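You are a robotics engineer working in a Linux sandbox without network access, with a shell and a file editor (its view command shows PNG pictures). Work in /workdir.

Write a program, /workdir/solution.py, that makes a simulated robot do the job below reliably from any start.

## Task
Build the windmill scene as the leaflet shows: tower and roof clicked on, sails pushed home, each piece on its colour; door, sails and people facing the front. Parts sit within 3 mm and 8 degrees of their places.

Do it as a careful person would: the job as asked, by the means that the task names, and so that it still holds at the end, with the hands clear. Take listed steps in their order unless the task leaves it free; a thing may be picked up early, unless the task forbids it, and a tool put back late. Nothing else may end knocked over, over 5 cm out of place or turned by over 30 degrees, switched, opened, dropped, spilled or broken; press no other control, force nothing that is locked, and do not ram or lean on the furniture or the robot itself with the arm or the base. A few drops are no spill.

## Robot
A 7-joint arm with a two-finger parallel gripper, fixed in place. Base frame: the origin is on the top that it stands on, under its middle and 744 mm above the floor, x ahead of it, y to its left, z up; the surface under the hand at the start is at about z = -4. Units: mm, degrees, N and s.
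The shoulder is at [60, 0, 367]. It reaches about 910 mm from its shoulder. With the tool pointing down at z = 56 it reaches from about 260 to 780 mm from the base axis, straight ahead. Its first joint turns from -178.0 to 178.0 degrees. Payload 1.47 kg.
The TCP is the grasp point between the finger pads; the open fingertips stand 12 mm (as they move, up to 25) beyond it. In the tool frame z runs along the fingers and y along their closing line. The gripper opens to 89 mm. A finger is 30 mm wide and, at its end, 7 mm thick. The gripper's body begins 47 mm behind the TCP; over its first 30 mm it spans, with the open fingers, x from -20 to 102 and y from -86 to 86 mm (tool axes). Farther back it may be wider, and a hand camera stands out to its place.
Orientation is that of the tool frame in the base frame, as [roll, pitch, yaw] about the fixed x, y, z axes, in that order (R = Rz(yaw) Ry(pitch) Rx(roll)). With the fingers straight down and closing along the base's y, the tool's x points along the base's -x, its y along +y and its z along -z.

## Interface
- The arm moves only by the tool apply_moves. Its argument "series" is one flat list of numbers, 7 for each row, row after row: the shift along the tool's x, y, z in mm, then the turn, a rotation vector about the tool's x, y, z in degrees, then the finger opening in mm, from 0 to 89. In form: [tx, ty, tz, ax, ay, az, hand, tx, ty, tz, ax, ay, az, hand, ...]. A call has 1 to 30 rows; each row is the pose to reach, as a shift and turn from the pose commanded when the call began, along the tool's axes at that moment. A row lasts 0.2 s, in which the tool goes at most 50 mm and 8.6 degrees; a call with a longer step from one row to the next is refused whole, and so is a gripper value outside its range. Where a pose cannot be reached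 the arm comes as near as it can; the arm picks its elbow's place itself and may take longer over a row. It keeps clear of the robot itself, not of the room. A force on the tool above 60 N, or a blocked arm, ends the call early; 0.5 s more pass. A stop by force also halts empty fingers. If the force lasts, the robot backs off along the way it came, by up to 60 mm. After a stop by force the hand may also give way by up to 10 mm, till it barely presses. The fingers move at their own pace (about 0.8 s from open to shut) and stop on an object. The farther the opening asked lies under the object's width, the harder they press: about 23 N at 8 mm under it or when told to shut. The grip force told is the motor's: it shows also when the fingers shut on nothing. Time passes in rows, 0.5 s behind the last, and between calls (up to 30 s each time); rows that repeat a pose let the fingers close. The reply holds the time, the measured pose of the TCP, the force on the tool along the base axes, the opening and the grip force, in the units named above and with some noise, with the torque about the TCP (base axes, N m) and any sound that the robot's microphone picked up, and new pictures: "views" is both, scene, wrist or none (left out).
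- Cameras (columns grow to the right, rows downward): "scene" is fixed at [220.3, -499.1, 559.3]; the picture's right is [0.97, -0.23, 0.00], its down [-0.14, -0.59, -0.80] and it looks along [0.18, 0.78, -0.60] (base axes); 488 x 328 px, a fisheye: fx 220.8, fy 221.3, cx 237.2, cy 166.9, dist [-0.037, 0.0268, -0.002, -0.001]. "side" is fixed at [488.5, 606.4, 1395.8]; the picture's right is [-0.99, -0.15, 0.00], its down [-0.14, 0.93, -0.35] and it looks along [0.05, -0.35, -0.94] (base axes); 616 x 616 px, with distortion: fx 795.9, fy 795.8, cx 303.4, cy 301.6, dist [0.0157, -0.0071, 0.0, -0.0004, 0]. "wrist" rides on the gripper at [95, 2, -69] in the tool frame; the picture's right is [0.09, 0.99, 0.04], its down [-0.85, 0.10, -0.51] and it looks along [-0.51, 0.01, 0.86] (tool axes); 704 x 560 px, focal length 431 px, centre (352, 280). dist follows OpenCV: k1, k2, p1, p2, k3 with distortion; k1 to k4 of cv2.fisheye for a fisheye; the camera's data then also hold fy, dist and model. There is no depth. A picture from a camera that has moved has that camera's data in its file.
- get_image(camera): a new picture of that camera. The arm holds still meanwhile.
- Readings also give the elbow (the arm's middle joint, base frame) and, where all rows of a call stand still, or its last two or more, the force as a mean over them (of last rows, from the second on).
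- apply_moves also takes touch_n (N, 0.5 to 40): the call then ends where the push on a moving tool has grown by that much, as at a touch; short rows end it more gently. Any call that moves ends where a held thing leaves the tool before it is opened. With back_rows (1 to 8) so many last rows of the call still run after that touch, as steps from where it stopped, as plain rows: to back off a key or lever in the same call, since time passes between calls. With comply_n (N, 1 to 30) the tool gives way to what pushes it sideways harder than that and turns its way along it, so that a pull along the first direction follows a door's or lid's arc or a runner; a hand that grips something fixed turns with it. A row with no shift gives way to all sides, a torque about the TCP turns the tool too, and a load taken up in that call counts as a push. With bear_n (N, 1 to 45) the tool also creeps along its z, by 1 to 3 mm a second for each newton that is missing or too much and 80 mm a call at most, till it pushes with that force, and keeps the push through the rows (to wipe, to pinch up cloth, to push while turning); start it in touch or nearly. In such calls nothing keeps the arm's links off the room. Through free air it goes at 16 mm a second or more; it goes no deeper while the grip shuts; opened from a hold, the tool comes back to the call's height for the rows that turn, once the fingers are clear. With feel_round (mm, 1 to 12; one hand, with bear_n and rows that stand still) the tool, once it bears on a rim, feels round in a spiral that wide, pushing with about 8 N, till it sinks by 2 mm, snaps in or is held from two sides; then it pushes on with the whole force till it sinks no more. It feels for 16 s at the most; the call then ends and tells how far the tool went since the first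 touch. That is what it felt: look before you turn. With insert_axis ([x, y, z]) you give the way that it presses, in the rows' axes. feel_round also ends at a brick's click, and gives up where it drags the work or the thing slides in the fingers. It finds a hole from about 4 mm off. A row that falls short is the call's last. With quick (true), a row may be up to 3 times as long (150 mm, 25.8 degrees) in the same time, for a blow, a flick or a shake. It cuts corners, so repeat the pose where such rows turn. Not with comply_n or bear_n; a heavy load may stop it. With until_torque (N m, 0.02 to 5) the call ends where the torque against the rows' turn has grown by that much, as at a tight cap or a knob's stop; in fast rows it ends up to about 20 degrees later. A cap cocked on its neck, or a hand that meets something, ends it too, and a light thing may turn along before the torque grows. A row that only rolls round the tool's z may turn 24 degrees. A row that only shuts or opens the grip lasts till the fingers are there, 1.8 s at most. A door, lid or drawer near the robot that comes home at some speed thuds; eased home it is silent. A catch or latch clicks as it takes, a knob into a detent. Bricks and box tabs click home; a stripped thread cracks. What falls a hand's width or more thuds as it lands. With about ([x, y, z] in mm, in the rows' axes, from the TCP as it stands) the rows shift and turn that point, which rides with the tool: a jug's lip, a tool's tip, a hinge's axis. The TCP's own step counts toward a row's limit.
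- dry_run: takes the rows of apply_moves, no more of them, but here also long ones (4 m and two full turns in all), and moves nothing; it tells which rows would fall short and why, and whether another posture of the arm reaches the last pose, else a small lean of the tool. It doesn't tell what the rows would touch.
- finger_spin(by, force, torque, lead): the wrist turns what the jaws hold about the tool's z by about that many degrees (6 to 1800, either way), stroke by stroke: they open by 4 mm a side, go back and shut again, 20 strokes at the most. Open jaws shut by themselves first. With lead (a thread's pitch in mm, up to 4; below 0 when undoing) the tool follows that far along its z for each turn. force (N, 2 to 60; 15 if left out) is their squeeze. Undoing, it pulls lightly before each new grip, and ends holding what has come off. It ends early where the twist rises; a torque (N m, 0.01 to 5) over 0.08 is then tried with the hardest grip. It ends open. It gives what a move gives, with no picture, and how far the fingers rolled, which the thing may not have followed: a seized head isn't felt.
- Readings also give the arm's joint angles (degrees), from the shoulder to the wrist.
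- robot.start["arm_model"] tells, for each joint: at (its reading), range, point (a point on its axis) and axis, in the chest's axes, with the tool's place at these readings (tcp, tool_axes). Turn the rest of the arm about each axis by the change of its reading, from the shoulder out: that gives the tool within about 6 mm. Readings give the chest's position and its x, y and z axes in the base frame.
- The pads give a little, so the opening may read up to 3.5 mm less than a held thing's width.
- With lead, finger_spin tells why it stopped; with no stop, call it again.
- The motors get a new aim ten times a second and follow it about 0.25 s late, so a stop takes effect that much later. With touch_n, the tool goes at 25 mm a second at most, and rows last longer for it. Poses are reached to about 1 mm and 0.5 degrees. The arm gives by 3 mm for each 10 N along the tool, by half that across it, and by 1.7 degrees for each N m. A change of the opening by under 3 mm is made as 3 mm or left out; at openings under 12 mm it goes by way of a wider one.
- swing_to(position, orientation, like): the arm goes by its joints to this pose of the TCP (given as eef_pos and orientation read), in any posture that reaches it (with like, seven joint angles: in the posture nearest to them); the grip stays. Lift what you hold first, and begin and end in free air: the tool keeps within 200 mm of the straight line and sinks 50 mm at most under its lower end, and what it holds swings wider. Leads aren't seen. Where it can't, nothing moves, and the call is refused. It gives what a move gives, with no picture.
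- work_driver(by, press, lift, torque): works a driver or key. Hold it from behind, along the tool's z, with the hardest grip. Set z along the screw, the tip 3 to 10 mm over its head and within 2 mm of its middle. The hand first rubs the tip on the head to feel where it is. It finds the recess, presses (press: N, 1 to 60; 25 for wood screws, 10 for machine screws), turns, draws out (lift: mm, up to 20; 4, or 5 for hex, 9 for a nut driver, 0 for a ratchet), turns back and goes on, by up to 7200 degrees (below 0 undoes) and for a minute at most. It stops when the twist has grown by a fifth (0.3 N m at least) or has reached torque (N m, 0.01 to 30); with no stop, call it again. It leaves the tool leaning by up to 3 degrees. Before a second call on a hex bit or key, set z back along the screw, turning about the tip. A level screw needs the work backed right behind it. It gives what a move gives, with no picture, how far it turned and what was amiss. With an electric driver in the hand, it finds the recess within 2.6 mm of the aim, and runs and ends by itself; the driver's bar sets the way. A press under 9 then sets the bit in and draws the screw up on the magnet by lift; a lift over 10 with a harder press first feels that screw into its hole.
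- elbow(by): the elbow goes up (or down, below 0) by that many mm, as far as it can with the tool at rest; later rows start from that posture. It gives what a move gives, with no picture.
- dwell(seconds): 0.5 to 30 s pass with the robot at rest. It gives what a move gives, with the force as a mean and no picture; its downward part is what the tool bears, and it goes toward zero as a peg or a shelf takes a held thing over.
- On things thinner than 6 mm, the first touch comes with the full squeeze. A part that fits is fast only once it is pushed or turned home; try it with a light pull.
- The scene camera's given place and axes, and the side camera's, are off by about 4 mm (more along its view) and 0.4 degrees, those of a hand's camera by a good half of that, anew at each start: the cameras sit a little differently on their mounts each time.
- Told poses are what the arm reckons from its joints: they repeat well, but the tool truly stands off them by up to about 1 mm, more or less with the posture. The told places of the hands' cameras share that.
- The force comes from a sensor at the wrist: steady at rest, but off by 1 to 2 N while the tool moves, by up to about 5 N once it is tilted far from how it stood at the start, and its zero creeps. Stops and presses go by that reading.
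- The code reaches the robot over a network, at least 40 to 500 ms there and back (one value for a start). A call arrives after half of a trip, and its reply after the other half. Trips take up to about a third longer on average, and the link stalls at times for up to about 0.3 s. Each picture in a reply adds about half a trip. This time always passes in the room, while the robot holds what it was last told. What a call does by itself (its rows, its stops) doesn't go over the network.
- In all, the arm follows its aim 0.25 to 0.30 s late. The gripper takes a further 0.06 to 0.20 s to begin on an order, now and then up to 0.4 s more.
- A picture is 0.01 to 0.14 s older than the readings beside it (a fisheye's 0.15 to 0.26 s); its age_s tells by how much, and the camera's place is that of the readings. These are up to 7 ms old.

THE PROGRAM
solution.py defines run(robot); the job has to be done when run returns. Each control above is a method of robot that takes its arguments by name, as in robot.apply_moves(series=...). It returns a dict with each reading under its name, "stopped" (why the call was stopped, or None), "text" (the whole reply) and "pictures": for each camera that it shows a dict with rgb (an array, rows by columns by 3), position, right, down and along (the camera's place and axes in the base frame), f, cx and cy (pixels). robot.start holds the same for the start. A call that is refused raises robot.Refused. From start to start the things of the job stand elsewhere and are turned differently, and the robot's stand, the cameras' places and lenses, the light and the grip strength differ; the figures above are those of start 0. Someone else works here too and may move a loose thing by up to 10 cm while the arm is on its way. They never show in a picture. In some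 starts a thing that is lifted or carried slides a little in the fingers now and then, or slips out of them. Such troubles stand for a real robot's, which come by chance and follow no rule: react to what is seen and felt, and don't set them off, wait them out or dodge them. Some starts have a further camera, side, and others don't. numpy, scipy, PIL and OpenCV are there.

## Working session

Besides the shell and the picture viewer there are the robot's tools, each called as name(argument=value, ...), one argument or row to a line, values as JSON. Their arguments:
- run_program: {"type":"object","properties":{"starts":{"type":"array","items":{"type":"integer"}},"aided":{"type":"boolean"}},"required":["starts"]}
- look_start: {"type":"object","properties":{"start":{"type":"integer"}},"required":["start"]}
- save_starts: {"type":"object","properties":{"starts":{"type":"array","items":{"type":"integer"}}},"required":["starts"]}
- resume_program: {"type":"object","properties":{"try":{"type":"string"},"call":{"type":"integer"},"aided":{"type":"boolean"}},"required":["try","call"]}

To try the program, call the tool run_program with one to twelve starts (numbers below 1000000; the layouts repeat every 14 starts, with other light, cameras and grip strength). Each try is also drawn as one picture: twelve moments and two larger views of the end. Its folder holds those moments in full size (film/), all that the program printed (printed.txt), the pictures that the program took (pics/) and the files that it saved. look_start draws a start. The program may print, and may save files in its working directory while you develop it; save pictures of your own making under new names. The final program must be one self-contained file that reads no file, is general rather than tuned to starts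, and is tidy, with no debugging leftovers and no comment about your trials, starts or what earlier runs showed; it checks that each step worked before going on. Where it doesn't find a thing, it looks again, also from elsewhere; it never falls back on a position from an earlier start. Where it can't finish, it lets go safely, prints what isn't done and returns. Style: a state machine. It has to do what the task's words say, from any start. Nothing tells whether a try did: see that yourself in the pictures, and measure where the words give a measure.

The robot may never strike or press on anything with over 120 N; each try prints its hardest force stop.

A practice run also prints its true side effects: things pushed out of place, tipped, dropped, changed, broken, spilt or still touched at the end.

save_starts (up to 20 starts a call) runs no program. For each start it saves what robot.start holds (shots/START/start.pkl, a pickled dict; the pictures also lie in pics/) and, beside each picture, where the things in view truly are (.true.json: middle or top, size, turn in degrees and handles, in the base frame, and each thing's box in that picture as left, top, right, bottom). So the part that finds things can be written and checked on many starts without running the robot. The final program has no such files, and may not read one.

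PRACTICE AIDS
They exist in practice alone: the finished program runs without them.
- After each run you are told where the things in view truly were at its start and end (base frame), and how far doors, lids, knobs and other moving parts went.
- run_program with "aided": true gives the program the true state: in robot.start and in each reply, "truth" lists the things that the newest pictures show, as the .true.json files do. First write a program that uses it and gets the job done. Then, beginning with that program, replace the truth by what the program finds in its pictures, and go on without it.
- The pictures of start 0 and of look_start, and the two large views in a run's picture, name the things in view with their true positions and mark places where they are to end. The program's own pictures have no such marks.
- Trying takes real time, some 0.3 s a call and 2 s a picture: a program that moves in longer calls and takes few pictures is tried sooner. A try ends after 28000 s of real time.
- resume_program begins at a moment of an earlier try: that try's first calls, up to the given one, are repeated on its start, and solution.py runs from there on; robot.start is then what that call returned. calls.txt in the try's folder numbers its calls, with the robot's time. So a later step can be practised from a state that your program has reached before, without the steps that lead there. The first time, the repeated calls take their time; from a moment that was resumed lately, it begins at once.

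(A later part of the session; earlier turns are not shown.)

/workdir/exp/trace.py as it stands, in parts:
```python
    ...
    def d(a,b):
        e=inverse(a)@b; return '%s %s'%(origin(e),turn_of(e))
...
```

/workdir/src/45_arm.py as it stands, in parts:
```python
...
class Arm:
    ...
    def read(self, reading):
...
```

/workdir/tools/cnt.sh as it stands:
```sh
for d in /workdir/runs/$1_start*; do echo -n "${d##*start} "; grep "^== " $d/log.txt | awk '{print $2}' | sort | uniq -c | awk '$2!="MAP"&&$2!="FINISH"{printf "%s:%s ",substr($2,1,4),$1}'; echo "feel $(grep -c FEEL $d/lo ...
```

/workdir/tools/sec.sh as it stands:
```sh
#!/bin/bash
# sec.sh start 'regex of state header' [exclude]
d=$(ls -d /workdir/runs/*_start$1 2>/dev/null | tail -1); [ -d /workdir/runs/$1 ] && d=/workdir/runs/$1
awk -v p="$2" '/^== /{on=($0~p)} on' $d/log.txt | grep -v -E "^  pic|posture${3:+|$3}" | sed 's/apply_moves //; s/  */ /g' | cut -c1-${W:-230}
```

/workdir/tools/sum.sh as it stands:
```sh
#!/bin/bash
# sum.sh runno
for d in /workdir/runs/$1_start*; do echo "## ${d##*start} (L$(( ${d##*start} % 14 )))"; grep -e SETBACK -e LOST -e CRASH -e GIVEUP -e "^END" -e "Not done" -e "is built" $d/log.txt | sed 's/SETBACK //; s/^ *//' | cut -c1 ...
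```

View /workdir/tmp/a.png

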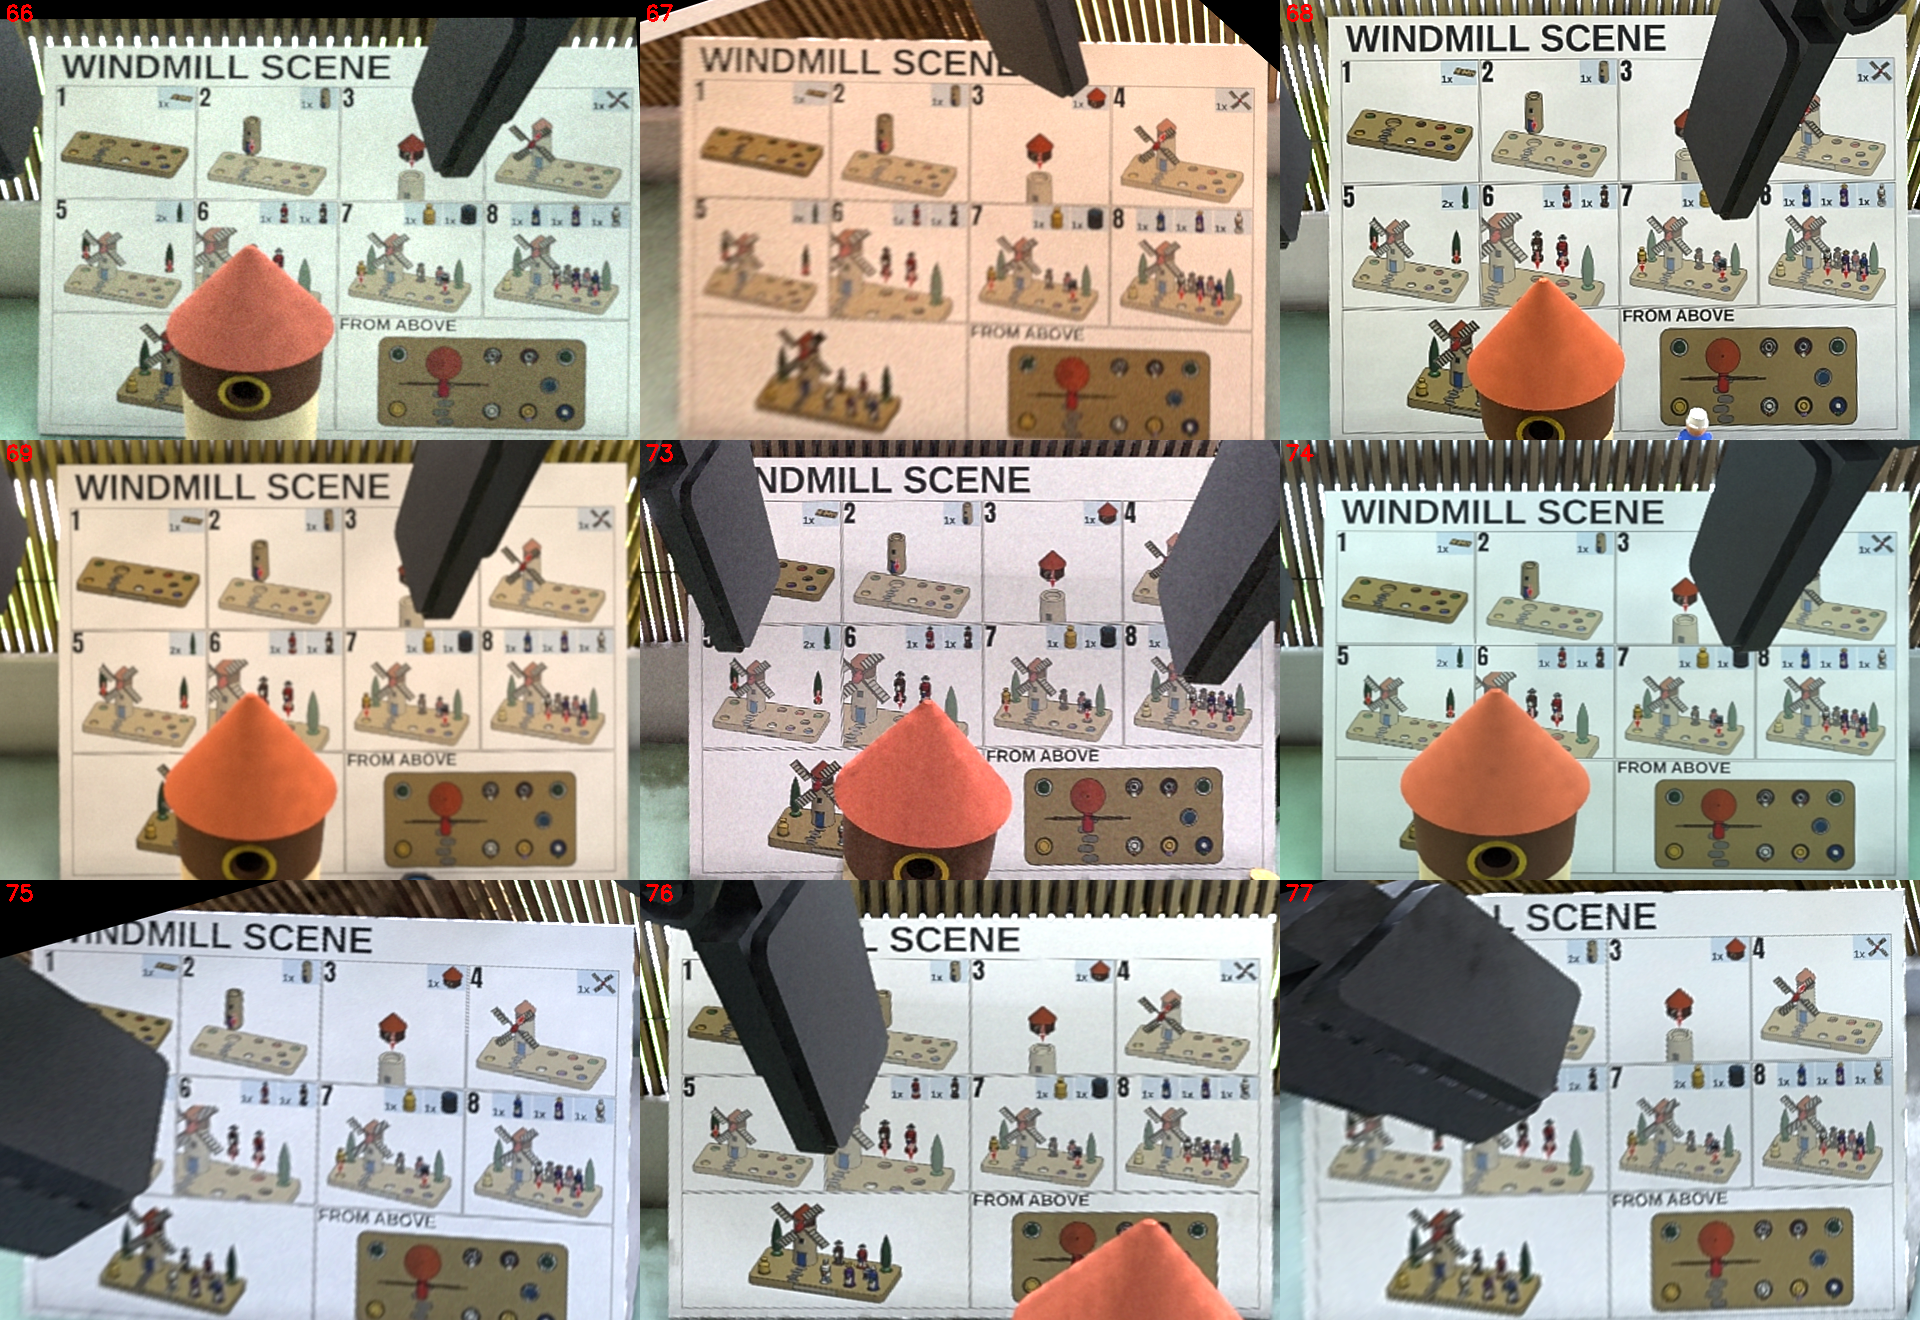

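run_program(
  starts=[80,81,82,85,86,87,88,98],
  aided=true,
)

```text
start 80: the program ran to its end; ended at 921 s after 544 calls; force stops 0; side effects: none; picture: runs/022_start80/film.png
truly, at the start (base frame, mm): plaster hill middle [507.0, 115.0, 5.0], turned -134.0 degrees; sail cross middle [707.0, 325.0, 38.0], turned -35.0 degrees; clay cypress middle [367.0, -129.0, 50.0], turned -148.0 degrees; clay cypress middle [197.0, -151.0, 50.0], turned -115.0 degrees; brown shepherd figure middle [289.0, -24.0, 30.0], turned -92.0 degrees; red drummer figure middle [321.0, -99.0, 30.0], turned 88.0 degrees; clay well middle [255.0, 69.0, 8.0], turned 79.0 degrees; clay sack middle [507.0, -231.0, 16.0], turned 46.0 degrees; white miller figure middle [213.0, -51.0, 30.0], turned -58.0 degrees; purple lavender seller figure middle [340.0, -173.0, 30.0], turned -90.0 degrees; blue water carrier figure middle [430.0, -172.0, 30.0], turned 147.0 degrees; mill tower middle [460.0, 296.0, 21.0], turned -161.0 degrees; mill roof middle [554.0, 440.0, 28.0], turned -113.0 degrees; leaflet middle [674.0, -26.0, 122.0], turned -133.0 degrees
truly, at the end (base frame, mm): plaster hill middle [508.0, 112.0, 5.0], turned -135.0 degrees; sail cross middle [559.0, 150.0, 146.0], turned -25.0 degrees; clay cypress middle [445.0, -24.0, 67.0], turned -161.0 degrees; clay cypress middle [644.0, 176.0, 67.0], turned -32.0 degrees; brown shepherd figure middle [529.0, 64.0, 47.0], turned -136.0 degrees; red drummer figure middle [486.0, 20.0, 47.0], turned -136.0 degrees; clay well middle [425.0, 32.0, 26.0], turned 165.0 degrees; clay sack middle [572.0, 249.0, 34.0], turned -67.0 degrees; white miller figure middle [458.0, 137.0, 47.0], turned -135.0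 degrees; purple lavender seller figure middle [414.0, 93.0, 47.0], turned -134.0 degrees; blue water carrier figure middle [370.0, 50.0, 47.0], turned -132.0 degrees; mill tower middle [578.0, 132.0, 69.0], turned -130.0 degrees; mill roof middle [578.0, 132.0, 157.0], turned -135.0 degrees

start 81: the program ran to its end; ended at 929 s after 604 calls; force stops 0; side effects: none; picture: runs/022_start81/film.png
truly, at the start (base frame, mm): plaster hill middle [198.0, 460.0, 12.0], turned 15.0 degrees; sail cross middle [398.0, 737.0, 32.0], turned -9.0 degrees; clay cypress middle [143.0, 315.0, 58.0], turned -117.0 degrees; clay cypress middle [447.0, 39.0, 58.0], turned -57.0 degrees; brown shepherd figure middle [417.0, 198.0, 37.0], turned 112.0 degrees; red drummer figure middle [377.0, 263.0, 37.0], turned 46.0 degrees; clay well middle [330.0, 158.0, 15.0], turned 120.0 degrees; clay sack middle [280.0, 187.0, 23.0], turned -120.0 degrees; white miller figure middle [160.0, 100.0, 37.0], turned -69.0 degrees; purple lavender seller figure middle [350.0, 308.0, 37.0], turned 23.0 degrees; blue water carrier figure middle [409.0, 318.0, 37.0], turned -135.0 degrees; mill tower middle [191.0, 632.0, 28.0], turned -166.0 degrees; mill roof middle [117.0, 764.0, 35.0], turned 63.0 degrees; leaflet middle [559.0, 391.0, 133.0], turned -87.0 degrees
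truly, at the end (base frame, mm): plaster hill middle [198.0, 462.0, 12.0], turned 15.0 degrees; sail cross middle [133.0, 455.0, 155.0], turned -165.0 degrees; clay cypress middle [323.0, 549.0, 75.0], turned -164.0 degrees; clay cypress middle [46.0, 475.0, 75.0], turned 82.0 degrees; brown shepherd figure middle [204.0, 516.0, 55.0], turned 16.0 degrees; red drummer figure middle [264.0, 531.0, 55.0], turned 14.0 degrees; clay well middle [311.0, 490.0, 33.0], turned 30.0 degrees; clay sack middle [73.0, 374.0, 41.0], turned -160.0 degrees; white miller figure middle [230.0, 414.0, 55.0], turned 16.0 degrees; purple lavender seller figure middle [291.0, 430.0, 55.0], turned 14.0 degrees; blue water carrier figure middle [351.0, 446.0, 55.0], turned 15.0 degrees; mill tower middle [126.0, 480.0, 77.0], turned 13.0 degrees; mill roof middle [126.0, 480.0, 166.0], turned 14.0 degrees

start 82: the program ran to its end; ended at 852 s after 563 calls; force stops 0; side effects: none; picture: runs/022_start82/film.png
truly, at the start (base frame, mm): plaster hill middle [359.0, 396.0, 4.0], turned -95.0 degrees; sail cross middle [432.0, 713.0, 35.0], turned -29.0 degrees; clay cypress middle [419.0, 52.0, 47.0], turned -73.0 degrees; clay cypress middle [435.0, 97.0, 47.0], turned -85.0 degrees; brown shepherd figure middle [553.0, 96.0, 27.0], turned -178.0 degrees; red drummer figure middle [294.0, 53.0, 27.0], turned -157.0 degrees; clay well middle [377.0, -21.0, 7.0], turned -29.0 degrees; clay sack middle [359.0, 139.0, 15.0], turned -128.0 degrees; white miller figure middle [257.0, 24.0, 27.0], turned -127.0 degrees; purple lavender seller figure middle [406.0, 191.0, 27.0], turned -159.0 degrees; blue water carrier figure middle [470.0, 362.0, 27.0],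 turned 96.0 degrees; mill tower middle [179.0, 385.0, 19.0], turned 27.0 degrees; mill roof middle [194.0, 497.0, 26.0], turned -38.0 degrees
truly, at the end (base frame, mm): plaster hill middle [359.0, 396.0, 4.0], turned -95.0 degrees; sail cross middle [374.0, 455.0, 138.0], turned 85.0 degrees; clay cypress middle [421.0, 527.0, 63.0], turned 3.0 degrees; clay cypress middle [395.0, 257.0, 63.0], turned -91.0 degrees; brown shepherd figure middle [405.0, 375.0, 44.0], turned -96.0 degrees; red drummer figure middle [399.0, 317.0, 44.0], turned -96.0 degrees; clay well middle [347.0, 288.0, 23.0], turned 130.0 degrees; clay sack middle [323.0, 536.0, 31.0], turned 95.0 degrees; white miller figure middle [307.0, 384.0, 44.0], turned -96.0 degrees; purple lavender seller figure middle [302.0, 326.0, 44.0], turned -95.0 degrees; blue water carrier figure middle [296.0, 266.0, 44.0], turned -95.0 degrees; mill tower middle [399.0, 454.0, 65.0], turned -97.0 degrees; mill roof middle [399.0, 454.0, 149.0], turned -95.0 degrees

start 85: the program ran to its end; ended at 1322 s after 647 calls; force stops 0; side effects: none; picture: runs/022_start85/film.png
truly, at the start (base frame, mm): plaster hill middle [381.0, 226.0, 6.0], turned -23.0 degrees; sail cross middle [855.0, 177.0, 28.0], turned -26.0 degrees; clay cypress middle [208.0, -233.0, 47.0], turned -119.0 degrees; clay cypress middle [219.0, 62.0, 47.0], turned -137.0 degrees; brown shepherd figure middle [524.0, 44.0, 28.0], turned -129.0 degrees; red drummer figure middle [243.0, -127.0, 28.0], turned -108.0 degrees; clay well middle [393.0, -145.0, 9.0], turned -161.0 degrees; clay sack middle [197.0, -75.0, 16.0], turned -126.0 degrees; white miller figure middle [483.0, -290.0, 28.0], turned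 166.0 degrees; purple lavender seller figure middle [302.0, -137.0, 28.0], turned 111.0 degrees; blue water carrier figure middle [296.0, 53.0, 28.0], turned -48.0 degrees; mill tower middle [567.0, 352.0, 21.0], turned -171.0 degrees; mill roof middle [545.0, 502.0, 27.0], turned -94.0 degrees; leaflet middle [655.0, -91.0, 131.0], turned -137.0 degrees; sail holder middle [717.0, 246.0, 23.0], turned -109.0 degrees
truly, at the end (base frame, mm): plaster hill middle [386.0, 231.0, 6.0], turned -24.0 degrees; sail cross middle [336.0, 262.0, 134.0], turned 156.0 degrees; clay cypress middle [522.0, 222.0, 63.0], turned -84.0 degrees; clay cypress middle [286.0, 325.0, 63.0], turned -29.0 degrees; brown shepherd figure middle [419.0, 265.0, 44.0], turned -24.0 degrees; red drummer figure middle [470.0, 243.0, 44.0], turned -21.0 degrees; clay well middle [481.0, 188.0, 25.0], turned -23.0 degrees; clay sack middle [250.0, 240.0, 32.0], turned 24.0 degrees; white miller figure middle [382.0, 179.0, 44.0], turned -25.0 degrees; purple lavender seller figure middle [433.0, 158.0, 44.0], turned -25.0 degrees; blue water carrier figure middle [484.0, 135.0, 44.0], turned -23.0 degrees; mill tower middle [346.0, 284.0, 64.0], turned -24.0 degrees; mill roof middle [346.0, 284.0, 144.0], turned -23.0 degrees

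start 86: the program ran to its end; ended at 827 s after 562 calls; force stops 0; side effects: none; picture: runs/022_start86/film.png
truly, at the start (base frame, mm): plaster hill middle [549.0, -267.0, 5.0], turned 93.0 degrees; sail cross middle [732.0, -418.0, 35.0], turned -107.0 degrees; clay cypress middle [180.0, -331.0, 46.0], turned 178.0 degrees; clay cypress middle [105.0, -252.0, 46.0], turned -139.0 degrees; brown shepherd figure middle [122.0, -336.0, 27.0], turned 43.0 degrees; red drummer figure middle [-11.0, -493.0, 27.0], turned 27.0 degrees; clay well middle [128.0, -407.0, 8.0], turned -1.0 degrees; clay sack middle [394.0, -107.0, 15.0], turned 28.0 degrees; white miller figure middle [-4.0, -348.0, 27.0], turned 78.0 degrees; purple lavender seller figure middle [358.0, -320.0, 27.0], turned 98.0 degrees; blue water carrier figure middle [48.0, -292.0, 27.0], turned 103.0 degrees; mill tower middle [733.0, -253.0, 20.0], turned 83.0 degrees; mill roof middle [724.0, -65.0, 26.0], turned -118.0 degrees; leaflet middle [328.0, -562.0, 132.0], turned -178.0 degrees
truly, at the end (base frame, mm): plaster hill middle [548.0, -268.0, 5.0], turned 93.0 degrees; sail cross middle [542.0, -326.0, 134.0], turned -85.0 degrees; clay cypress middle [508.0, -400.0, 62.0], turned 28.0 degrees; clay cypress middle [496.0, -141.0, 62.0], turned -72.0 degrees; brown shepherd figure middle [502.0, -254.0, 43.0], turned 92.0 degrees; red drummer figure middle [499.0, -197.0, 43.0], turned 92.0 degrees; clay well middle [545.0, -163.0, 24.0], turned 142.0 degrees; clay sack middle [600.0, -395.0, 31.0], turned 14.0 degrees; white miller figure middle [595.0, -249.0, 43.0], turned 92.0 degrees; purple lavender seller figure middle [593.0, -193.0, 43.0],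 turned 93.0 degrees; blue water carrier figure middle [591.0, -137.0, 43.0], turned 93.0 degrees; mill tower middle [518.0, -328.0, 64.0], turned 92.0 degrees; mill roof middle [518.0, -328.0, 144.0], turned 94.0 degrees

start 87: the program ran to its end; ended at 954 s after 597 calls; force stops 0; side effects: none; picture: runs/022_start87/film.png
truly, at the start (base frame, mm): plaster hill middle [564.0, 73.0, 4.0], turned -143.0 degrees; sail cross middle [802.0, 278.0, 24.0], turned 105.0 degrees; clay cypress middle [377.0, -133.0, 51.0], turned -142.0 degrees; clay cypress middle [510.0, -290.0, 51.0], turned -100.0 degrees; brown shepherd figure middle [299.0, -256.0, 29.0], turned 165.0 degrees; red drummer figure middle [362.0, -259.0, 29.0], turned -161.0 degrees; clay well middle [425.0, -123.0, 7.0], turned -56.0 degrees; clay sack middle [509.0, -133.0, 16.0], turned -34.0 degrees; white miller figure middle [312.0, 46.0, 29.0], turned -95.0 degrees; purple lavender seller figure middle [258.0, -168.0, 29.0], turned -92.0 degrees; blue water carrier figure middle [212.0, -6.0, 29.0], turned 57.0 degrees; mill tower middle [500.0, 270.0, 21.0], turned 16.0 degrees; mill roof middle [677.0, 380.0, 28.0], turned 82.0 degrees; leaflet middle [724.0, -136.0, 129.0], turned -139.0 degrees
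truly, at the end (base frame, mm): plaster hill middle [564.0, 73.0, 4.0], turned -143.0 degrees; sail cross middle [623.0, 104.0, 150.0], turned -56.0 degrees; clay cypress middle [713.0, 117.0, 69.0], turned -156.0 degrees; clay cypress middle [479.0, -57.0, 69.0], turned 20.0 degrees; brown shepherd figure middle [580.0, 21.0, 47.0], turned -143.0 degrees; red drummer figure middle [529.0, -17.0, 47.0], turned -143.0 degrees; clay well middle [468.0, 4.0, 25.0], turned 143.0 degrees; clay sack middle [650.0, 203.0, 34.0], turned -131.0 degrees; white miller figure middle [516.0, 106.0, 47.0], turned -142.0 degrees; purple lavender seller figure middle [466.0, 67.0, 47.0], turned -143.0 degrees; blue water carrier figure middle [414.0, 30.0, 47.0], turned -143.0 degrees; mill tower middle [639.0, 83.0, 70.0], turned -145.0 degrees; mill roof middle [639.0, 83.0, 161.0], turned -144.0 degrees

start 88: the program ran to its end; ended at 967 s after 528 calls; force stops 0; side effects: none; picture: runs/022_start88/film.png
truly, at the start (base frame, mm): plaster hill middle [454.0, 29.0, 3.0], turned -130.0 degrees; sail cross middle [694.0, 244.0, 38.0], turned -152.0 degrees; clay cypress middle [215.0, -56.0, 51.0], turned -169.0 degrees; clay cypress middle [330.0, -245.0, 51.0], turned -113.0 degrees; brown shepherd figure middle [323.0, -189.0, 29.0], turned 114.0 degrees; red drummer figure middle [213.0, -208.0, 29.0], turned 40.0 degrees; clay well middle [230.0, -253.0, 7.0], turned -91.0 degrees; clay sack middle [190.0, -351.0, 15.0], turned -109.0 degrees; white miller figure middle [407.0, -208.0, 29.0], turned -160.0 degrees; purple lavender seller figure middle [289.0, -273.0, 29.0], turned 145.0 degrees; blue water carrier figure middle [327.0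, 149.0, 29.0], turned 67.0 degrees; mill tower middle [382.0, 242.0, 21.0], turned -71.0 degrees; mill roof middle [593.0, 456.0, 28.0], turned -139.0 degrees; leaflet middle [635.0, -142.0, 120.0], turned -129.0 degrees
truly, at the end (base frame, mm): plaster hill middle [454.0, 29.0, 3.0], turned -130.0 degrees; sail cross middle [505.0, 74.0, 152.0], turned 50.0 degrees; clay cypress middle [592.0, 109.0, 69.0], turned -131.0 degrees; clay cypress middle [402.0, -120.0, 69.0], turned -58.0 degrees; brown shepherd figure middle [482.0, -19.0, 48.0], turned -132.0 degrees; red drummer figure middle [441.0, -69.0, 48.0], turned -130.0 degrees; clay well middle [376.0, -63.0, 25.0], turned 93.0 degrees; clay sack middle [508.0, 178.0, 34.0], turned 42.0 degrees; white miller figure middle [399.0, 49.0, 48.0], turned -130.0 degrees; purple lavender seller figure middle [358.0, 0.0, 48.0], turned -129.0 degrees; blue water carrier figure middle [317.0, -50.0, 48.0], turned -131.0 degrees; mill tower middle [526.0, 56.0, 71.0], turned -128.0 degrees; mill roof middle [526.0, 56.0, 164.0], turned -130.0 degrees

start 98: the program ran to its end; ended at 914 s after 570 calls; force stops 0; side effects: none; picture: runs/022_start98/film.png
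truly, at the start (base frame, mm): plaster hill middle [598.0, 98.0, 9.0], turned -137.0 degrees; sail cross middle [844.0, 283.0, 44.0], turned 41.0 degrees; clay cypress middle [428.0, -306.0, 57.0], turned -134.0 degrees; clay cypress middle [387.0, -175.0, 57.0], turned -144.0 degrees; brown shepherd figure middle [601.0, -93.0, 35.0], turned 136.0 degrees; red drummer figure middle [171.0, -75.0, 35.0], turned -166.0 degrees; clay well middle [402.0, 190.0, 13.0], turned 133.0 degrees; clay sack middle [432.0, -157.0, 21.0], turned 162.0 degrees; white miller figure middle [444.0, -77.0, 35.0], turned -90.0 degrees; purple lavender seller figure middle [504.0, 199.0, 35.0], turned 127.0 degrees; blue water carrier figure middle [450.0, 278.0, 35.0], turned 103.0 degrees; mill tower middle [572.0, 319.0, 27.0], turned -135.0 degrees; mill roof middle [507.0, 424.0, 34.0], turned 27.0 degrees
truly, at the end (base frame, mm): plaster hill middle [599.0, 98.0, 9.0], turned -137.0 degrees; sail cross middle [655.0, 137.0, 158.0], turned -136.0 degrees; clay cypress middle [746.0, 161.0, 75.0], turned -93.0 degrees; clay cypress middle [528.0, -44.0, 75.0], turned -150.0 degrees; brown shepherd figure middle [621.0, 46.0, 54.0], turned -137.0 degrees; red drummer figure middle [573.0, 2.0, 54.0], turned -137.0 degrees; clay well middle [510.0, 16.0, 31.0], turned -173.0 degrees; clay sack middle [671.0, 240.0, 40.0], turned 7.0 degrees; white miller figure middle [547.0, 126.0, 54.0], turned -136.0 degrees; purple lavender seller figure middle [499.0, 80.0, 54.0], turned -137.0 degrees; blue water carrier figure middle [453.0, 36.0, 54.0], turned -136.0 degrees; mill tower middle [674.0, 117.0, 77.0], turned -133.0 degrees; mill roof middle [674.0, 117.0, 170.0], turned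 -137.0 degrees
```

```bash
cd /workdir && bash tools/cnt.sh 022; bash tools/sum.sh 022 | cut -c1-200 | head -40; for s in 80 98; do grep -E "^== (INSPECT|PICK|SEAT|CHECK|PRESS|PARK) tower|tower.*ERR|SITS tower" runs/022_start$s/log.txt | cut -c1-170 | head -24; done
```

```text
80 CHEC:14 INSP:13 PARK:1 PICK:13 PRES:2 REVI:1 SEAT:12 feel 0 noroute 0 refused 1
81 CHEC:15 INSP:14 PARK:2 PICK:15 PRES:2 REVI:1 SEAT:13 feel 0 noroute 2 refused 1
82 CHEC:14 INSP:13 PARK:1 PICK:13 PRES:2 REVI:1 SEAT:12 feel 1 noroute 0 refused 1
85 CHEC:20 INSP:13 PARK:1 PICK:13 PRES:2 REVI:2 SEAT:12 TRIM:5 feel 3 noroute 0 refused 0
86 CHEC:16 INSP:13 PARK:1 PICK:13 PRES:2 REVI:2 SEAT:12 TRIM:1 feel 0 noroute 1 refused 0
87 CHEC:14 INSP:14 PARK:2 PICK:14 PRES:2 REVI:1 SEAT:12 feel 1 noroute 0 refused 0
88 CHEC:14 INSP:13 PARK:1 PICK:13 PRES:2 REVI:1 SEAT:12 feel 0 noroute 0 refused 0
98 CHEC:16 INSP:13 PARK:1 PICK:13 PRES:4 RECO:2 REVI:1 SEAT:12 feel 0 noroute 0 refused 0
## 80 (L10)
The scene is built.|END calls [543, 116] t 825 cpu 66|

## 81 (L11)
The scene is built.|END calls [603, 127] t 838 cpu 71|

## 82 (L12)
The scene is built.|END calls [562, 116] t 765 cpu 60|

## 85 (L1)
The scene is built.|END calls [647, 139] t 1090 cpu 64|

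## 86 (L2)
The scene is built.|END calls [562, 131] t 728 cpu 61|

## 87 (L3)
The scene is built.|END calls [597, 130] t 841 cpu 63|

## 88 (L4)
The scene is built.|END calls [528, 116] t 836 cpu 67|

## 98 (L0)
2 press: the tower did not click|The scene is built.|END calls [570, 123] t 813 cpu 69|

   SITS tower False [ -31.6 -194.   -49.4] [-11.3 103.6  83.5]
   search tower 12 True [0.7, 0.7, 0.63, 0.63] [460.1 293.5  18.2]  ERR [-0.7 -0.  -2.8] yaw 179.7 tilt 91.6/91
   SITS tower False [ -31.6 -194.   -49.4] [-11.1 103.7  83.6]
   search tower 12 True [0.73, 0.73, 0.66, 0.66] [460.1 293.5  18.2]  ERR [-0.7 -0.  -2.7] yaw 179.8 tilt 91.6/91
== INSPECT tower call 40 t 83 cpu 16
   SITS tower False [ -31.4 -193.6  -49.9] [ 25.4 112.2 108.6]
   search tower 2 True [0.72, 0.72, 0.72, 0.71] [460.2 292.8  22. ]  ERR [-0.5 -0.7  1. ] yaw 178.3 tilt 91.1/91
== PICK tower call 47 t 92 cpu 17
   confirm_place tower 1 q 0.76 [-0.  -0.6  0. ] [0. 0. 0.]  ERR [-0.5 -1.2  1. ] yaw 178.3 tilt 91.1/91
== PARK tower call 56 t 107 cpu 19
   measure_load tower 1 q 0.62 [-0.   0.   0.1] [ 0.  -0.8  0.2]  ERR [ 0.6 -1.3  0.4] yaw 178.1 tilt 91.8/91
== INSPECT tower call 65 t 126 cpu 19
   SITS tower False [  35.6 -366.3  -11.6] [ -0.    0.  153.2]
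   search tower 2 True [0.7, 0.7, 0.59, 0.59] [289.9 365.5  60.3]  ERR [-0.1 -0.5  0.6] yaw 27.9 tilt 0.0/0
   find_front tower 3 q 0.68 [-0.4 -0.2 -0. ] [ 0.  -0.  -0.8]  ERR [-0.5 -0.6  0.6] yaw -0.9 tilt 0.0/0
== PICK tower call 74 t 138 cpu 21
   confirm_place tower 1 q 0.75 [0.5 0.3 0. ] [-0.  0.  0.]  ERR [-0.  -0.4  0.6] yaw -0.9 tilt 0.0/0
== SEAT tower call 82 t 151 cpu 21
   measure_load tower 1 q 0.50 [ 0.  -0.1  0.1] [ 0.  -0.1 -0.2]  ERR [-0.7 -0.8  0.7] yaw -0.5 tilt 0.2/0
   measure_load tower 1 q 0.48 [ 0.   0.1 -0. ] [ 0.  -0.3 -0. ]  ERR [-0.4  0.   1.1] yaw -0.6 tilt 0.4/0
== CHECK tower call 92 t 169 cpu 22
   measure_seated tower 2 True 0.51  ERR [-0.3  0.1  1.2] yaw -0.4 tilt 0.1/0
   SITS tower True [0.1 0.  2.1] [-0.1 -0.1  4.9]
== PRESS tower call 98 t 175 cpu 22
   SITS tower False [ -63.1 -216.4  -52.9] [65.4 74.2 65.8]
   search tower 12 True [0.77, 0.75, 0.61, 0.6] [571.1 317.4  26.4]  ERR [ 1.   0.4 -0.7] yaw 90.4 tilt 91.5/91
   SITS tower False [ -63.1 -216.5  -52.9] [65.  74.4 65.5]
   search tower 12 True [0.79, 0.78, 0.65, 0.65] [571.  317.5  26.4]  ERR [ 1.   0.4 -0.7] yaw 90.4 tilt 91.6/91
== INSPECT tower call 43 t 85 cpu 17
   SITS tower False [ -63.2 -216.3  -52.7] [66.4 73.3 66.9]
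   search tower 2 True [0.71, 0.7, 0.5, 0.5] [570.6 317.2  25.6]  ERR [ 0.6  0.2 -1.5] yaw 90.4 tilt 91.3/91
== PICK tower call 50 t 93 cpu 18
   confirm_place tower 1 q 0.80 [0.3 0.4 0. ] [ 0. -0.  0.]  ERR [ 0.9  0.6 -1.5] yaw 90.4 tilt 91.3/91
== PARK tower call 59 t 109 cpu 20
   measure_load tower 1 q 0.19 [-0.   1.4 -0.3] [ 0.   1.5 -0.1]  ERR [-0.   2.2  7.6] yaw -96.5 tilt 89.7/69
   measure_load tower 1 q 0.77 [-2.3  0.  -3.3] [-0.6  4.5  2.7]  ERR [ 0.3  1.1 -1.6] yaw -97.0 tilt 68.7/69
== INSPECT tower call 67 t 126 cpu 20
   SITS tower False [ 128.6 -354.5  -12.5] [ -0.    0.  118.2]
   search tower 2 True [0.68, 0.68, 0.6, 0.6] [336.4 284.7  65.8]  ERR [ 1.3 -0.5 -1. ] yaw 23.9 tilt 0.0/0
   find_front tower 3 q 0.64 [-0.6 -0.3  0. ] [ 0. -0. -1.]  ERR [ 0.6 -0.3 -1. ] yaw -1.1 tilt 0.0/0
== PICK tower call 77 t 138 cpu 22
   confirm_place tower 1 q 0.73 [-0.1  0.1  0. ] [ 0.  0. -0.]  ERR [ 0.5 -0.1 -1. ] yaw -1.1 tilt 0.0/0
== SEAT tower call 86 t 150 cpu 22
   measure_load tower 1 q 0.44 [ 0.   0.  -0.7] [-0.  -0.5 -1.1]  ERR [-0.4  0.1 -1.6] yaw -2.4 tilt 0.5/0
   measure_load tower 1 q 0.41 [ 0.   0.1 -0.1] [-0.  -0.1 -0.4]  ERR [ 0.  -0.1 -1.9] yaw -2.8 tilt 0.4/0
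   measure_load tower 1 q 0.25 [ 2.3  0.6 -1.1] [ 0.1 -2.6  1.4]  ERR [  5.4   6.2 -17.5] yaw -1.0 tilt 15.1/0
== CHECK tower call 96 t 165 cpu 23
   measure_seated tower 2 True 0.47  ERR [-0.2  0.9 -0.3] yaw -0.0 tilt 0.1/0
```

```bash
cd /workdir && W=200 bash tools/sec.sh 80 '(PICK|SEAT|CHECK) tower' 'refit|off' | sed -n 5,40p; W=200 bash tools/sec.sh 98 '(SEAT|CHECK|PRESS|RECOVER) tower' 'refit| off' | awk 'NR<22 || /SETBACK|==|SITS|measure|snap|stopped/ || NR%4==0' | head -70
```

```text
 gripped 56.4 28.2 of 57.6
== PICK tower call 74 t 138 cpu 21
 grip cost 1.8 pitch -0 aside -0 h 48 spin 180 [ 57.9 5.5 -0. 135.6 -0. 38.8 -112.2]
 confirm_place tower 1 q 0.75 [0.5 0.3 0. ] [-0. 0. 0.] ERR [-0. -0.4 0.6] yaw -0.9 tilt 0.0/0
 79 [-0. -0. 76.5 -0. 0. -0. 69.6] at [290.0, 365.6, 98.4] F [-0.18, 0.21, 0.06] w 70.0 
 gripped 55.9 28.2 of 57.6
== SEAT tower call 82 t 151 cpu 21
 measure_load tower 1 q 0.50 [ 0. -0.1 0.1] [ 0. -0.1 -0.2] ERR [-0.7 -0.8 0.7] yaw -0.5 tilt 0.2/0
 86 [-0.9 -0.2 63.9 0. -0.1 -0.1 0. ] at [575.6, 135.1, 136.7] F [-0.24, 0.11, -2.46] w 55.9 
 measure_load tower 1 q 0.48 [ 0. 0.1 -0. ] [ 0. -0.3 -0. ] ERR [-0.4 0. 1.1] yaw -0.6 tilt 0.4/0
 88 [ 0.4 0.1 10. -0. -0.3 -0.1 0. ] at [576.7, 135.4, 125.7] F [-0.27, 0.04, -2.3] w 55.6 
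 89 [ 0.1 0. 20.6 -0. -0. -0. 0. ] at [576.5, 135.2, 114.6] F [0.3, 0.1, -1.7] w 55.6 stopped in row 14: tou 
 90 [ 0. 0. 0. -0. -0. -0. 0.] at [576.6, 135.2, 114.6] F [-0.12, 0.23, -2.1] w 55.6 
 91 [ 0. 0. 0. -0. -0. -0. 69.6] at [576.6, 135.2, 114.6] F [-0.3, 0.24, -0.48] w 69.1 
 92 [ -0. 0.1 -85.5 0. 0.3 0.2 69.6] at [576.7, 134.8, 200.3] F [-0.5, 0.2, 0.0] w 69.1 
== CHECK tower call 92 t 169 cpu 22
 measure_seated tower 2 True 0.51 ERR [-0.3 0.1 1.2] yaw -0.4 tilt 0.1/0
 SITS tower True [0.1 0. 2.1] [-0.1 -0.1 4.9]
== CHECK tower call 111 t 192 cpu 23
 measure_seated tower 2 True 0.51 ERR [0.5 0.2 1.3] yaw -0.3 tilt 0.1/0
 SITS tower False [0. 0. 1.] [-0.1 -0.1 5.4]
== SEAT tower call 86 t 150 cpu 22
 measure_load tower 1 q 0.44 [ 0. 0. -0.7] [-0. -0.5 -1.1] ERR [-0.4 0.1 -1.6] yaw -2.4 tilt 0.5/0
 90 [-0.3 -0. 63.2 0. -0.5 -1.1 0. ] at [673.9, 116.6, 143.2] F [-0.02, 0.02, -6.47] w 59.5 
 measure_load tower 1 q 0.41 [ 0. 0.1 -0.1] [-0. -0.1 -0.4] ERR [ 0. -0.1 -1.9] yaw -2.8 tilt 0.4/0
 measure_load tower 1 q 0.25 [ 2.3 0.6 -1.1] [ 0.1 -2.6 1.4] ERR [ 5.4 6.2 -17.5] yaw -1.0 tilt 15.1/0
 92 [ 0.2 0.1 9.7 -0. -0.1 -0.4 0. ] at [674.2, 117.0, 134.1] F [-0.09, -0.08, -6.3] w 59.5 
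 93 [ 0.2 -0. 21.7 0. -0. 0. 0. ] at [674.1, 117.1, 119.1] F [0.1, -0.1, -5.5] w 59.5 stopped in row 15: tou 
 94 [ 0. 0. 0. -0. -0. 0. 0.] at [674.0, 117.1, 119.1] F [-0.05, -0.11, -5.55] w 59.5 
 95 [ 0. 0. 0. -0. -0. 0. 73.1] at [674.8, 117.0, 119.1] F [-0.12, -0.1, -0.97] w 72.8 
 96 [ -0.7 -0. -88. 0. 0.6 1.5 73.1] at [674.2, 117.0, 206.6] F [-0.4, -0.1, -0.1] w 72.8 
== CHECK tower call 96 t 165 cpu 23
 measure_seated tower 2 True 0.47 ERR [-0.2 0.9 -0.3] yaw -0.0 tilt 0.1/0
 SITS tower True [0.4 0.1 2.3] [0.1 0.1 2.3]
== PRESS tower call 101 t 170 cpu 23
 102 [-0. 0. 0. 0. 0. 0. 40.7] at [678.7, 171.1, 194.4] F [0.22, -0.94, 0.07] w 40.9 
 105 [ 0. 0. 38. 0. 0. 0. 40.7] at [674.3, 116.4, 180.7] F [-0.06, -0.07, 0.0] w 40.9 
 106 [ 0. 0. 24. 0. 0. 0. 40.7] at [675.4, 116.7, 169.9] F [-0.4, -0.3, 0.8] w 40.9 stopped in row 13: tou 
 107 [-0.1 -0. 2. 0. 0. 0. 40.7] at [675.2, 116.8, 169.8] F [-0.6, -0.3, 3.0] w 41.2 
 108 [-0.1 -0. 2. 0. 0. 0. 40.7] at [675.1, 116.9, 169.8] F [-0.5, -0.3, 5.5] w 41.2 
 109 [-0.1 -0. 2. 0. 0. 0. 40.7] at [675.7, 116.8, 169.8] F [-1.8, -0.2, 8.4] w 41.2 
 110 [-0.3 -0.2 2. 0. 0. 0. 40.7] at [675.8, 117.2, 169.7] F [-2.2, -0.4, 11.0] w 41.2 
 112 [-0.3 -0.3 2. 0. 0. 0. 40.7] at [675.9, 117.5, 169.6] F [-0.6, -0.5, 1.6] w 45.0 stopped in row 1: the held thing left the tool; the commanded pose is now the measured one 
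 113 [ -1.9 -0.9 -49. -0.1 0. 0.3 40.7] at [673.5, 116.8, 217.7] F [-0.2, 0.0, 0.0] w 41.2 
SETBACK press: the tower did not click
== RECOVER tower call 113 t 185 cpu 24
== CHECK tower call 113 t 185 cpu 24
 measure_seated tower 2 True 0.45 ERR [-0.3 0.2 -0.2] yaw 0.1 tilt 0.1/0
 SITS tower True [ 0.1 -0.2 2.4] [0.1 0. 2.5]
== PRESS tower call 118 t 190 cpu 24
 122 [ 0. 0. 38. 0. 0. -0. 40.7] at [673.8, 117.3, 180.9] F [-0.02, 0.06, -0.14] w 41.2 
 123 [ 0. 0. 24. 0. 0. -0. 40.7] at [674.5, 117.2, 170.0] F [-0.2, 0.2, 0.4] w 41.2 stopped in row 11: tou 
 126 [-0.2 -0.2 2. 0. 0. -0. 40.7] at [674.9, 117.4, 169.9] F [-1.8, -0.2, 8.3] w 41.5 
 130 [-0.3 -0.5 2. 0. 0. -0. 40.7] at [675.0, 119.6, 170.1] F [-1.4, -0.3, 2.3] w 38.1 stopped in row 2: the held thing left the tool; the commanded pose is now the measured one 
SETBACK press: the tower did not click
== RECOVER tower call 131 t 207 cpu 25
== CHECK tower call 131 t 207 cpu 25
 measure_seated tower 2 True 0.42 ERR [-0. -0.1 -0.2] yaw 0.6 tilt 0.1/0
 SITS tower True [0. 0.2 2.1] [-0. 0.1 3. ]
== PRESS tower call 136 t 213 cpu 25
 137 [ 0. 0. 0. 0. 0. 0. 40.7] at [679.1, 171.1, 195.9] F [0.12, -0.95, -0.18] w 40.3 
 141 [ 0. -0. 24. 0. -0. 0. 40.7] at [675.4, 116.6, 170.1] F [-0.7, -0.3, 0.7] w 40.3 stopped in row 13: tou 
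 143 [-0.1 -0. 2. 0. -0. 0. 40.7] at [675.2, 116.7, 170.0] F [-0.9, -0.5, 5.6] w 40.3 
 147 [-0.4 -0.3 2. 0. -0. 0. 40.7] at [676.3, 117.2, 169.4] F [-2.3, -0.5, 15.5] w 41.5 
 148 [-0.3 -0.2 2. 0. -0. 0. 40.7] at [675.7, 117.2, 168.1] F [-2.8, 0.2, 14.5] w 43.1 snap
 149 [ 1.7 1. -62.6 0. -0. 0. 40.7] at [674.5, 116.8, 198.1] F [-0.3, 0.1, 0.1] w 40.9 stopped in row 3: the held thing left the tool; the commanded pose is now the measured one 
== CHECK tower call 150 t 230 cpu 26
 measure_seated tower 2 True 0.46 ERR [ 0.1 0.3 -0.3] yaw -0.2 tilt 0.2/0
 SITS tower True [ 0.4 -0.3 1.2] [0.2 0. 3.1]
```

```bash
cd /workdir && cat > tools/t32.py <<'E'
import re,glob,numpy as np
for f in sorted(glob.glob('/workdir/runs/0*_start*/log.txt')):
    if int(f.split('/')[-2][:3])<16: continue
    L=open(f).read(); out=[]
    g=re.findall(r'gripped ([\d.]+) ([\d.]+)',L); sc=re.findall(r'scale ([\d.]+)',L)
    for sec in L.split('\n== ')[1:]:
        if sec.startswith('PRESS'):
            r=re.findall(r'F \[([-\d.]+), ([-\d.]+), ([-\d.]+)\] w ([-\d.]+)(.*)',sec)
            if not r: continue
            F=np.array([x[:4] for x in r],float); 
            out.append('%s F%.0f s%.0f w%+.1f%+.1f %s%s'%(sec.split()[1][0],F[:,2].max(),np.hypot(F[:,0],F[:,1]).max(),F[2:,3].min()-F[1,3],F[2:,3].max()-F[1,3],'' if 'snap' in sec else 'NO',' left' if 'left the' in sec else ''))
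    print(f.split('/')[-2][9:],sc and sc[-1],g and g[0][1],' | '.join(out))
E
python tools/t32.py
```

```text
0 [] [] 
23 [] [] 
42 1.850 22.6 t F13 s3 w-3.1+2.0  | r F29 s8 w+0.0+0.0 
43 1.582 27.7 t F19 s3 w+0.0+0.8  | r F8 s1 w+0.0+0.0 
44 1.603 27.3 t F19 s4 w+0.0+1.0  | r F11 s3 w+0.0+0.0 
45 1.805 26.4 t F18 s4 w-5.0+1.2  left | r F26 s7 w+0.0+0.0 
46 1.844 27.9 t F18 s5 w+0.0+2.8  | r F19 s7 w+0.0+0.0 
47 1.594 27.5 t F20 s5 w+0.4+1.2 
48 1.752 27.7 t F19 s3 w+0.0+1.3  | r F10 s4 w+0.0+0.0 
49 1.851 23.1 
50 1.653 27.8 t F14 s3 w+0.0+0.8  | r F21 s8 w+0.0+0.0 
51 1.731 28.0 t F15 s3 w-3.9+1.3  left | r F27 s8 w+0.0+0.0 
52 1.751 27.8 t F20 s6 w+0.0+1.9  left | r F5 s1 w+0.0+0.0 
53 1.766 27.4 t F14 s3 w-5.3+0.7  | r F18 s5 w+0.0+0.0 
54 1.666 28.7 t F21 s6 w+0.0+1.2  | r F52 s6 w+0.0+0.0  | r F52 s6 w+0.0+0.0 NO | r F52 s6 w+0.0+0.0 NO | r F52 s5 w+0.0+0.0 NO | r F52 s6 w+0.0+0.0 NO | r F50 s5 w+0.0+0.0 NO
55 1.807 27.5 
56 1.850 28.0 t F14 s3 w-0.4+0.7  | r F29 s7 w+0.0+0.0 
57 1.581 27.9 t F13 s2 w-0.3+0.8  | r F16 s3 w+0.0+0.0 
58 1.611 27.5 t F20 s5 w+0.0+1.1  | r F15 s4 w+0.0+0.0 
59 1.803 28.2 t F16 s4 w-3.1+0.4  | r F7 s2 w+0.0+0.0 
60 1.842 27.7 t F19 s6 w+0.0+2.1  left | r F25 s7 w+0.0+0.0 
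61 1.594 27.8 t F20 s5 w+0.0+0.8  | r F18 s5 w+0.0+0.0 
62 1.750 27.1 t F20 s6 w-1.6+0.8  left | r F20 s6 w+0.0+0.0 
63 1.849 27.8 t F18 s3 w-0.6+0.8  left | r F14 s2 w+0.0+0.0 
64 1.653 27.6 t F13 s3 w-0.5+0.7  | r F11 s3 w+0.0+0.0 
65 1.738 27.8 t F16 s4 w-0.4+1.7  | r F32 s8 w+0.0+0.0 
66 1.748 27.9 t F16 s4 w+0.0+1.6  left | r F42 s9 w+0.0+0.0 
67 1.784 28.1 t F22 s5 w+0.0+1.7  | r F14 s2 w+0.0+0.0 
68 1.672 28.2 t F16 s3 w-0.9+1.3  | r F5 s1 w+0.0+0.0 
69 1.835 27.8 t F20 s5 w+0.0+3.9  left | r F20 s8 w+0.0+0.0 
70 1.851 21.1 t F22 s5 w+0.0+2.4  left | r F0 s1 w+0.0+0.0 
71 1.589 27.6 t F15 s4 w+0.0+1.9  | r F17 s6 w+0.0+0.0 
72 1.599 27.8 t F18 s5 w-0.4+4.3  | r F19 s6 w+0.0+0.0 
79 1.736 27.8 t F15 s2 w+0.4+1.6  left | r F14 s3 w+0.0+0.0 
73 1.805 20.5 t F19 s5 w+0.0+2.1  left | r F5 s1 w+0.0+0.0 
74 1.843 27.6 t F19 s4 w+0.0+3.6  left | r F34 s6 w+0.0+0.0 
75 1.585 27.7 t F20 s6 w-4.9+0.3  | r F11 s3 w+0.0+0.0 
76 1.749 27.3 t F17 s3 w+0.0+1.6  | r F21 s5 w+0.0+0.0 
77 1.846 28.2 t F15 s3 w-3.4+0.8  | r F8 s2 w+0.0+0.0 
78 1.656 23.1 t F20 s7 w-4.4+0.8  | r F14 s5 w+0.0+0.0 
83 1.816 24.0 t F14 s3 w-0.4+1.2  | r F35 s9 w+0.0+0.0 
84 1.850 20.5 t F22 s5 w+0.0+2.6  left | r F22 s7 w+0.0+0.0  | r F22 s9 w+0.0+0.0 
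80 1.746 28.2 t F14 s3 w+0.0+8.0  left | r F31 s4 w+0.0+0.0 
81 1.768 27.8 t F15 s3 w+0.0+0.7  left | r F24 s4 w+0.0+0.0 
82 1.668 27.8 t F16 s3 w-0.4+0.9  | r F38 s8 w+0.0+0.0 
85 1.589 27.4 t F13 s3 w-0.2+0.9  | r F9 s1 w+0.0+0.0 
86 1.599 26.6 t F15 s3 w-1.6+0.8  | r F5 s1 w+0.0+0.0 
87 1.807 27.7 t F20 s5 w-0.3+0.8  | r F15 s5 w+0.0+0.0 
88 1.837 21.6 t F23 s8 w+0.0+2.5  left | r F15 s5 w+0.0+0.0 
98 1.852 27.7 t F14 s3 w+0.0+4.1 NO left | t F15 s3 w-3.1+1.3 NO left | t F16 s3 w+0.0+2.8  left | r F7 s2 w+0.0+0.0 
```

```bash
cd /workdir && for s in 54 66 82 86; do echo "--$s"; W=120 bash tools/sec.sh $s 'PRESS roof' 'refit| off' | awk '/^==/{n++} n==1' | sed 's/.* at //' | awk '{a[NR]=$0} END{for(i=3;i<=NR;i++) if(i<6||i>NR-4||i%3==0) print a[i]}'; done; W=170 bash tools/sec.sh 80 'PRESS tower' 'refit| off' | sed 's/.* at //' | tail -5
```

```text
--54
 gripped 0.0 22.9 of 58.3
[397.9, 453.5, 221.2] F [0.29, 0.05, 0.16] w 0.0 
[398.3, 453.8, 208.0] F [0.2, 0.2, 0.5] w 0.0 stopped in row 14: tou snap
[398.6, 454.0, 207.1] F [0.0, 0.0, 2.5] w 0.0 
[398.6, 454.1, 206.9] F [-2.1, -3.4, 12.0] w 0.0 
[398.5, 453.8, 206.9] F [-2.1, -2.4, 19.6] w 0.0 
[398.4, 453.7, 206.8] F [-2.7, -3.6, 27.5] w 0.0 
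[398.2, 453.6, 206.7] F [-1.8, -3.4, 35.0] w 0.0 
[398.4, 453.3, 206.7] F [-3.1, -3.6, 42.6] w 0.0 
[398.2, 453.1, 206.6] F [-2.3, -3.4, 48.5] w 0.0 
[398.2, 453.2, 206.6] F [-3.5, -4.8, 51.9] w 0.0 
[398.3, 453.8, 259.7] F [0.1, 0.0, 0.1] w 0.0 
SETBACK press: the roof did not click
--66
 gripped 0.0 22.6 of 61.2
[576.1, 135.5, 231.3] F [-0.08, -0.18, -0.19] w 0.0 
[576.8, 135.6, 217.8] F [-0.4, -0.1, 0.6] w 0.0 stopped in row 13: tou 
[576.7, 135.9, 217.7] F [-0.1, -0.7, 3.1] w 0.0 
[577.6, 135.8, 217.7] F [-2.4, -0.4, 11.9] w 0.0 
[577.6, 135.7, 217.4] F [-3.6, -1.3, 20.2] w 0.0 
[577.8, 135.8, 217.1] F [-3.7, -1.3, 26.4] w 0.0 
[578.8, 135.7, 216.8] F [-2.2, -0.9, 33.9] w 0.0 
[578.8, 135.8, 216.7] F [-4.1, -1.1, 37.3] w 0.0 
[576.9, 135.5, 216.3] F [-8.8, -2.8, 42.0] w 0.0 snap
[575.2, 136.0, 268.6] F [-0.4, -0.3, -0.4] w 0.0 
--82
 gripped 0.0 22.5 of 58.4
 gripped 0.0 22.8 of 58.4
[399.2, 453.6, 220.9] F [0.83, -0.53, -0.44] w 0.0 
[399.2, 454.3, 208.5] F [1.1, -0.5, 0.3] w 0.0 stopped in row 13: tou 
[399.7, 454.7, 208.3] F [-0.1, -1.9, 8.5] w 0.0 
[400.2, 454.8, 208.2] F [-1.0, -4.0, 17.0] w 0.0 
[400.1, 454.6, 208.1] F [-1.2, -3.5, 25.1] w 0.0 
[400.7, 455.0, 207.7] F [-0.2, -2.4, 30.6] w 0.0 
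[401.0, 455.3, 207.6] F [0.0, -2.2, 33.0] w 0.0 
[399.7, 454.0, 206.9] F [-3.6, -6.8, 37.5] w 0.0 snap
[399.2, 453.2, 258.3] F [0.4, -0.5, -0.8] w 0.0 
--86
 gripped 0.0 21.5 of 56.0
 gripped 0.0 20.8 of 56.0
[519.9, -328.3, 216.1] F [-0.01, 0.01, -0.24] w 0.0 
[520.0, -328.5, 202.5] F [-0.1, 0.2, 0.3] w 0.0 stopped in row 13: tou 
[520.1, -328.5, 202.3] F [0.0, 0.1, 3.2] w 0.0 
[520.3, -328.5, 201.3] F [-0.7, 0.4, 4.8] w 0.0 snap
[519.4, -328.0, 253.5] F [0.0, 0.1, -0.3] w 0.0 
[578.0, 135.9, 158.1] F [-3.2, -0.4, 12.9] w 39.1 
[578.3, 136.0, 156.6] F [-2.1, 0.0, 12.1] w 46.4 
[578.6, 136.0, 155.8] F [-1.4, 0.5, 13.8] w 41.5 snap
[577.1, 135.4, 194.4] F [-0.3, -0.1, 0.4] w 38.9 stopped in row 3: the held thing left the tool; the commanded pose is now the mea
[576.0, 135.2, 208.7] F [-0.3, 0.1, -0.2] w 38.9 
```

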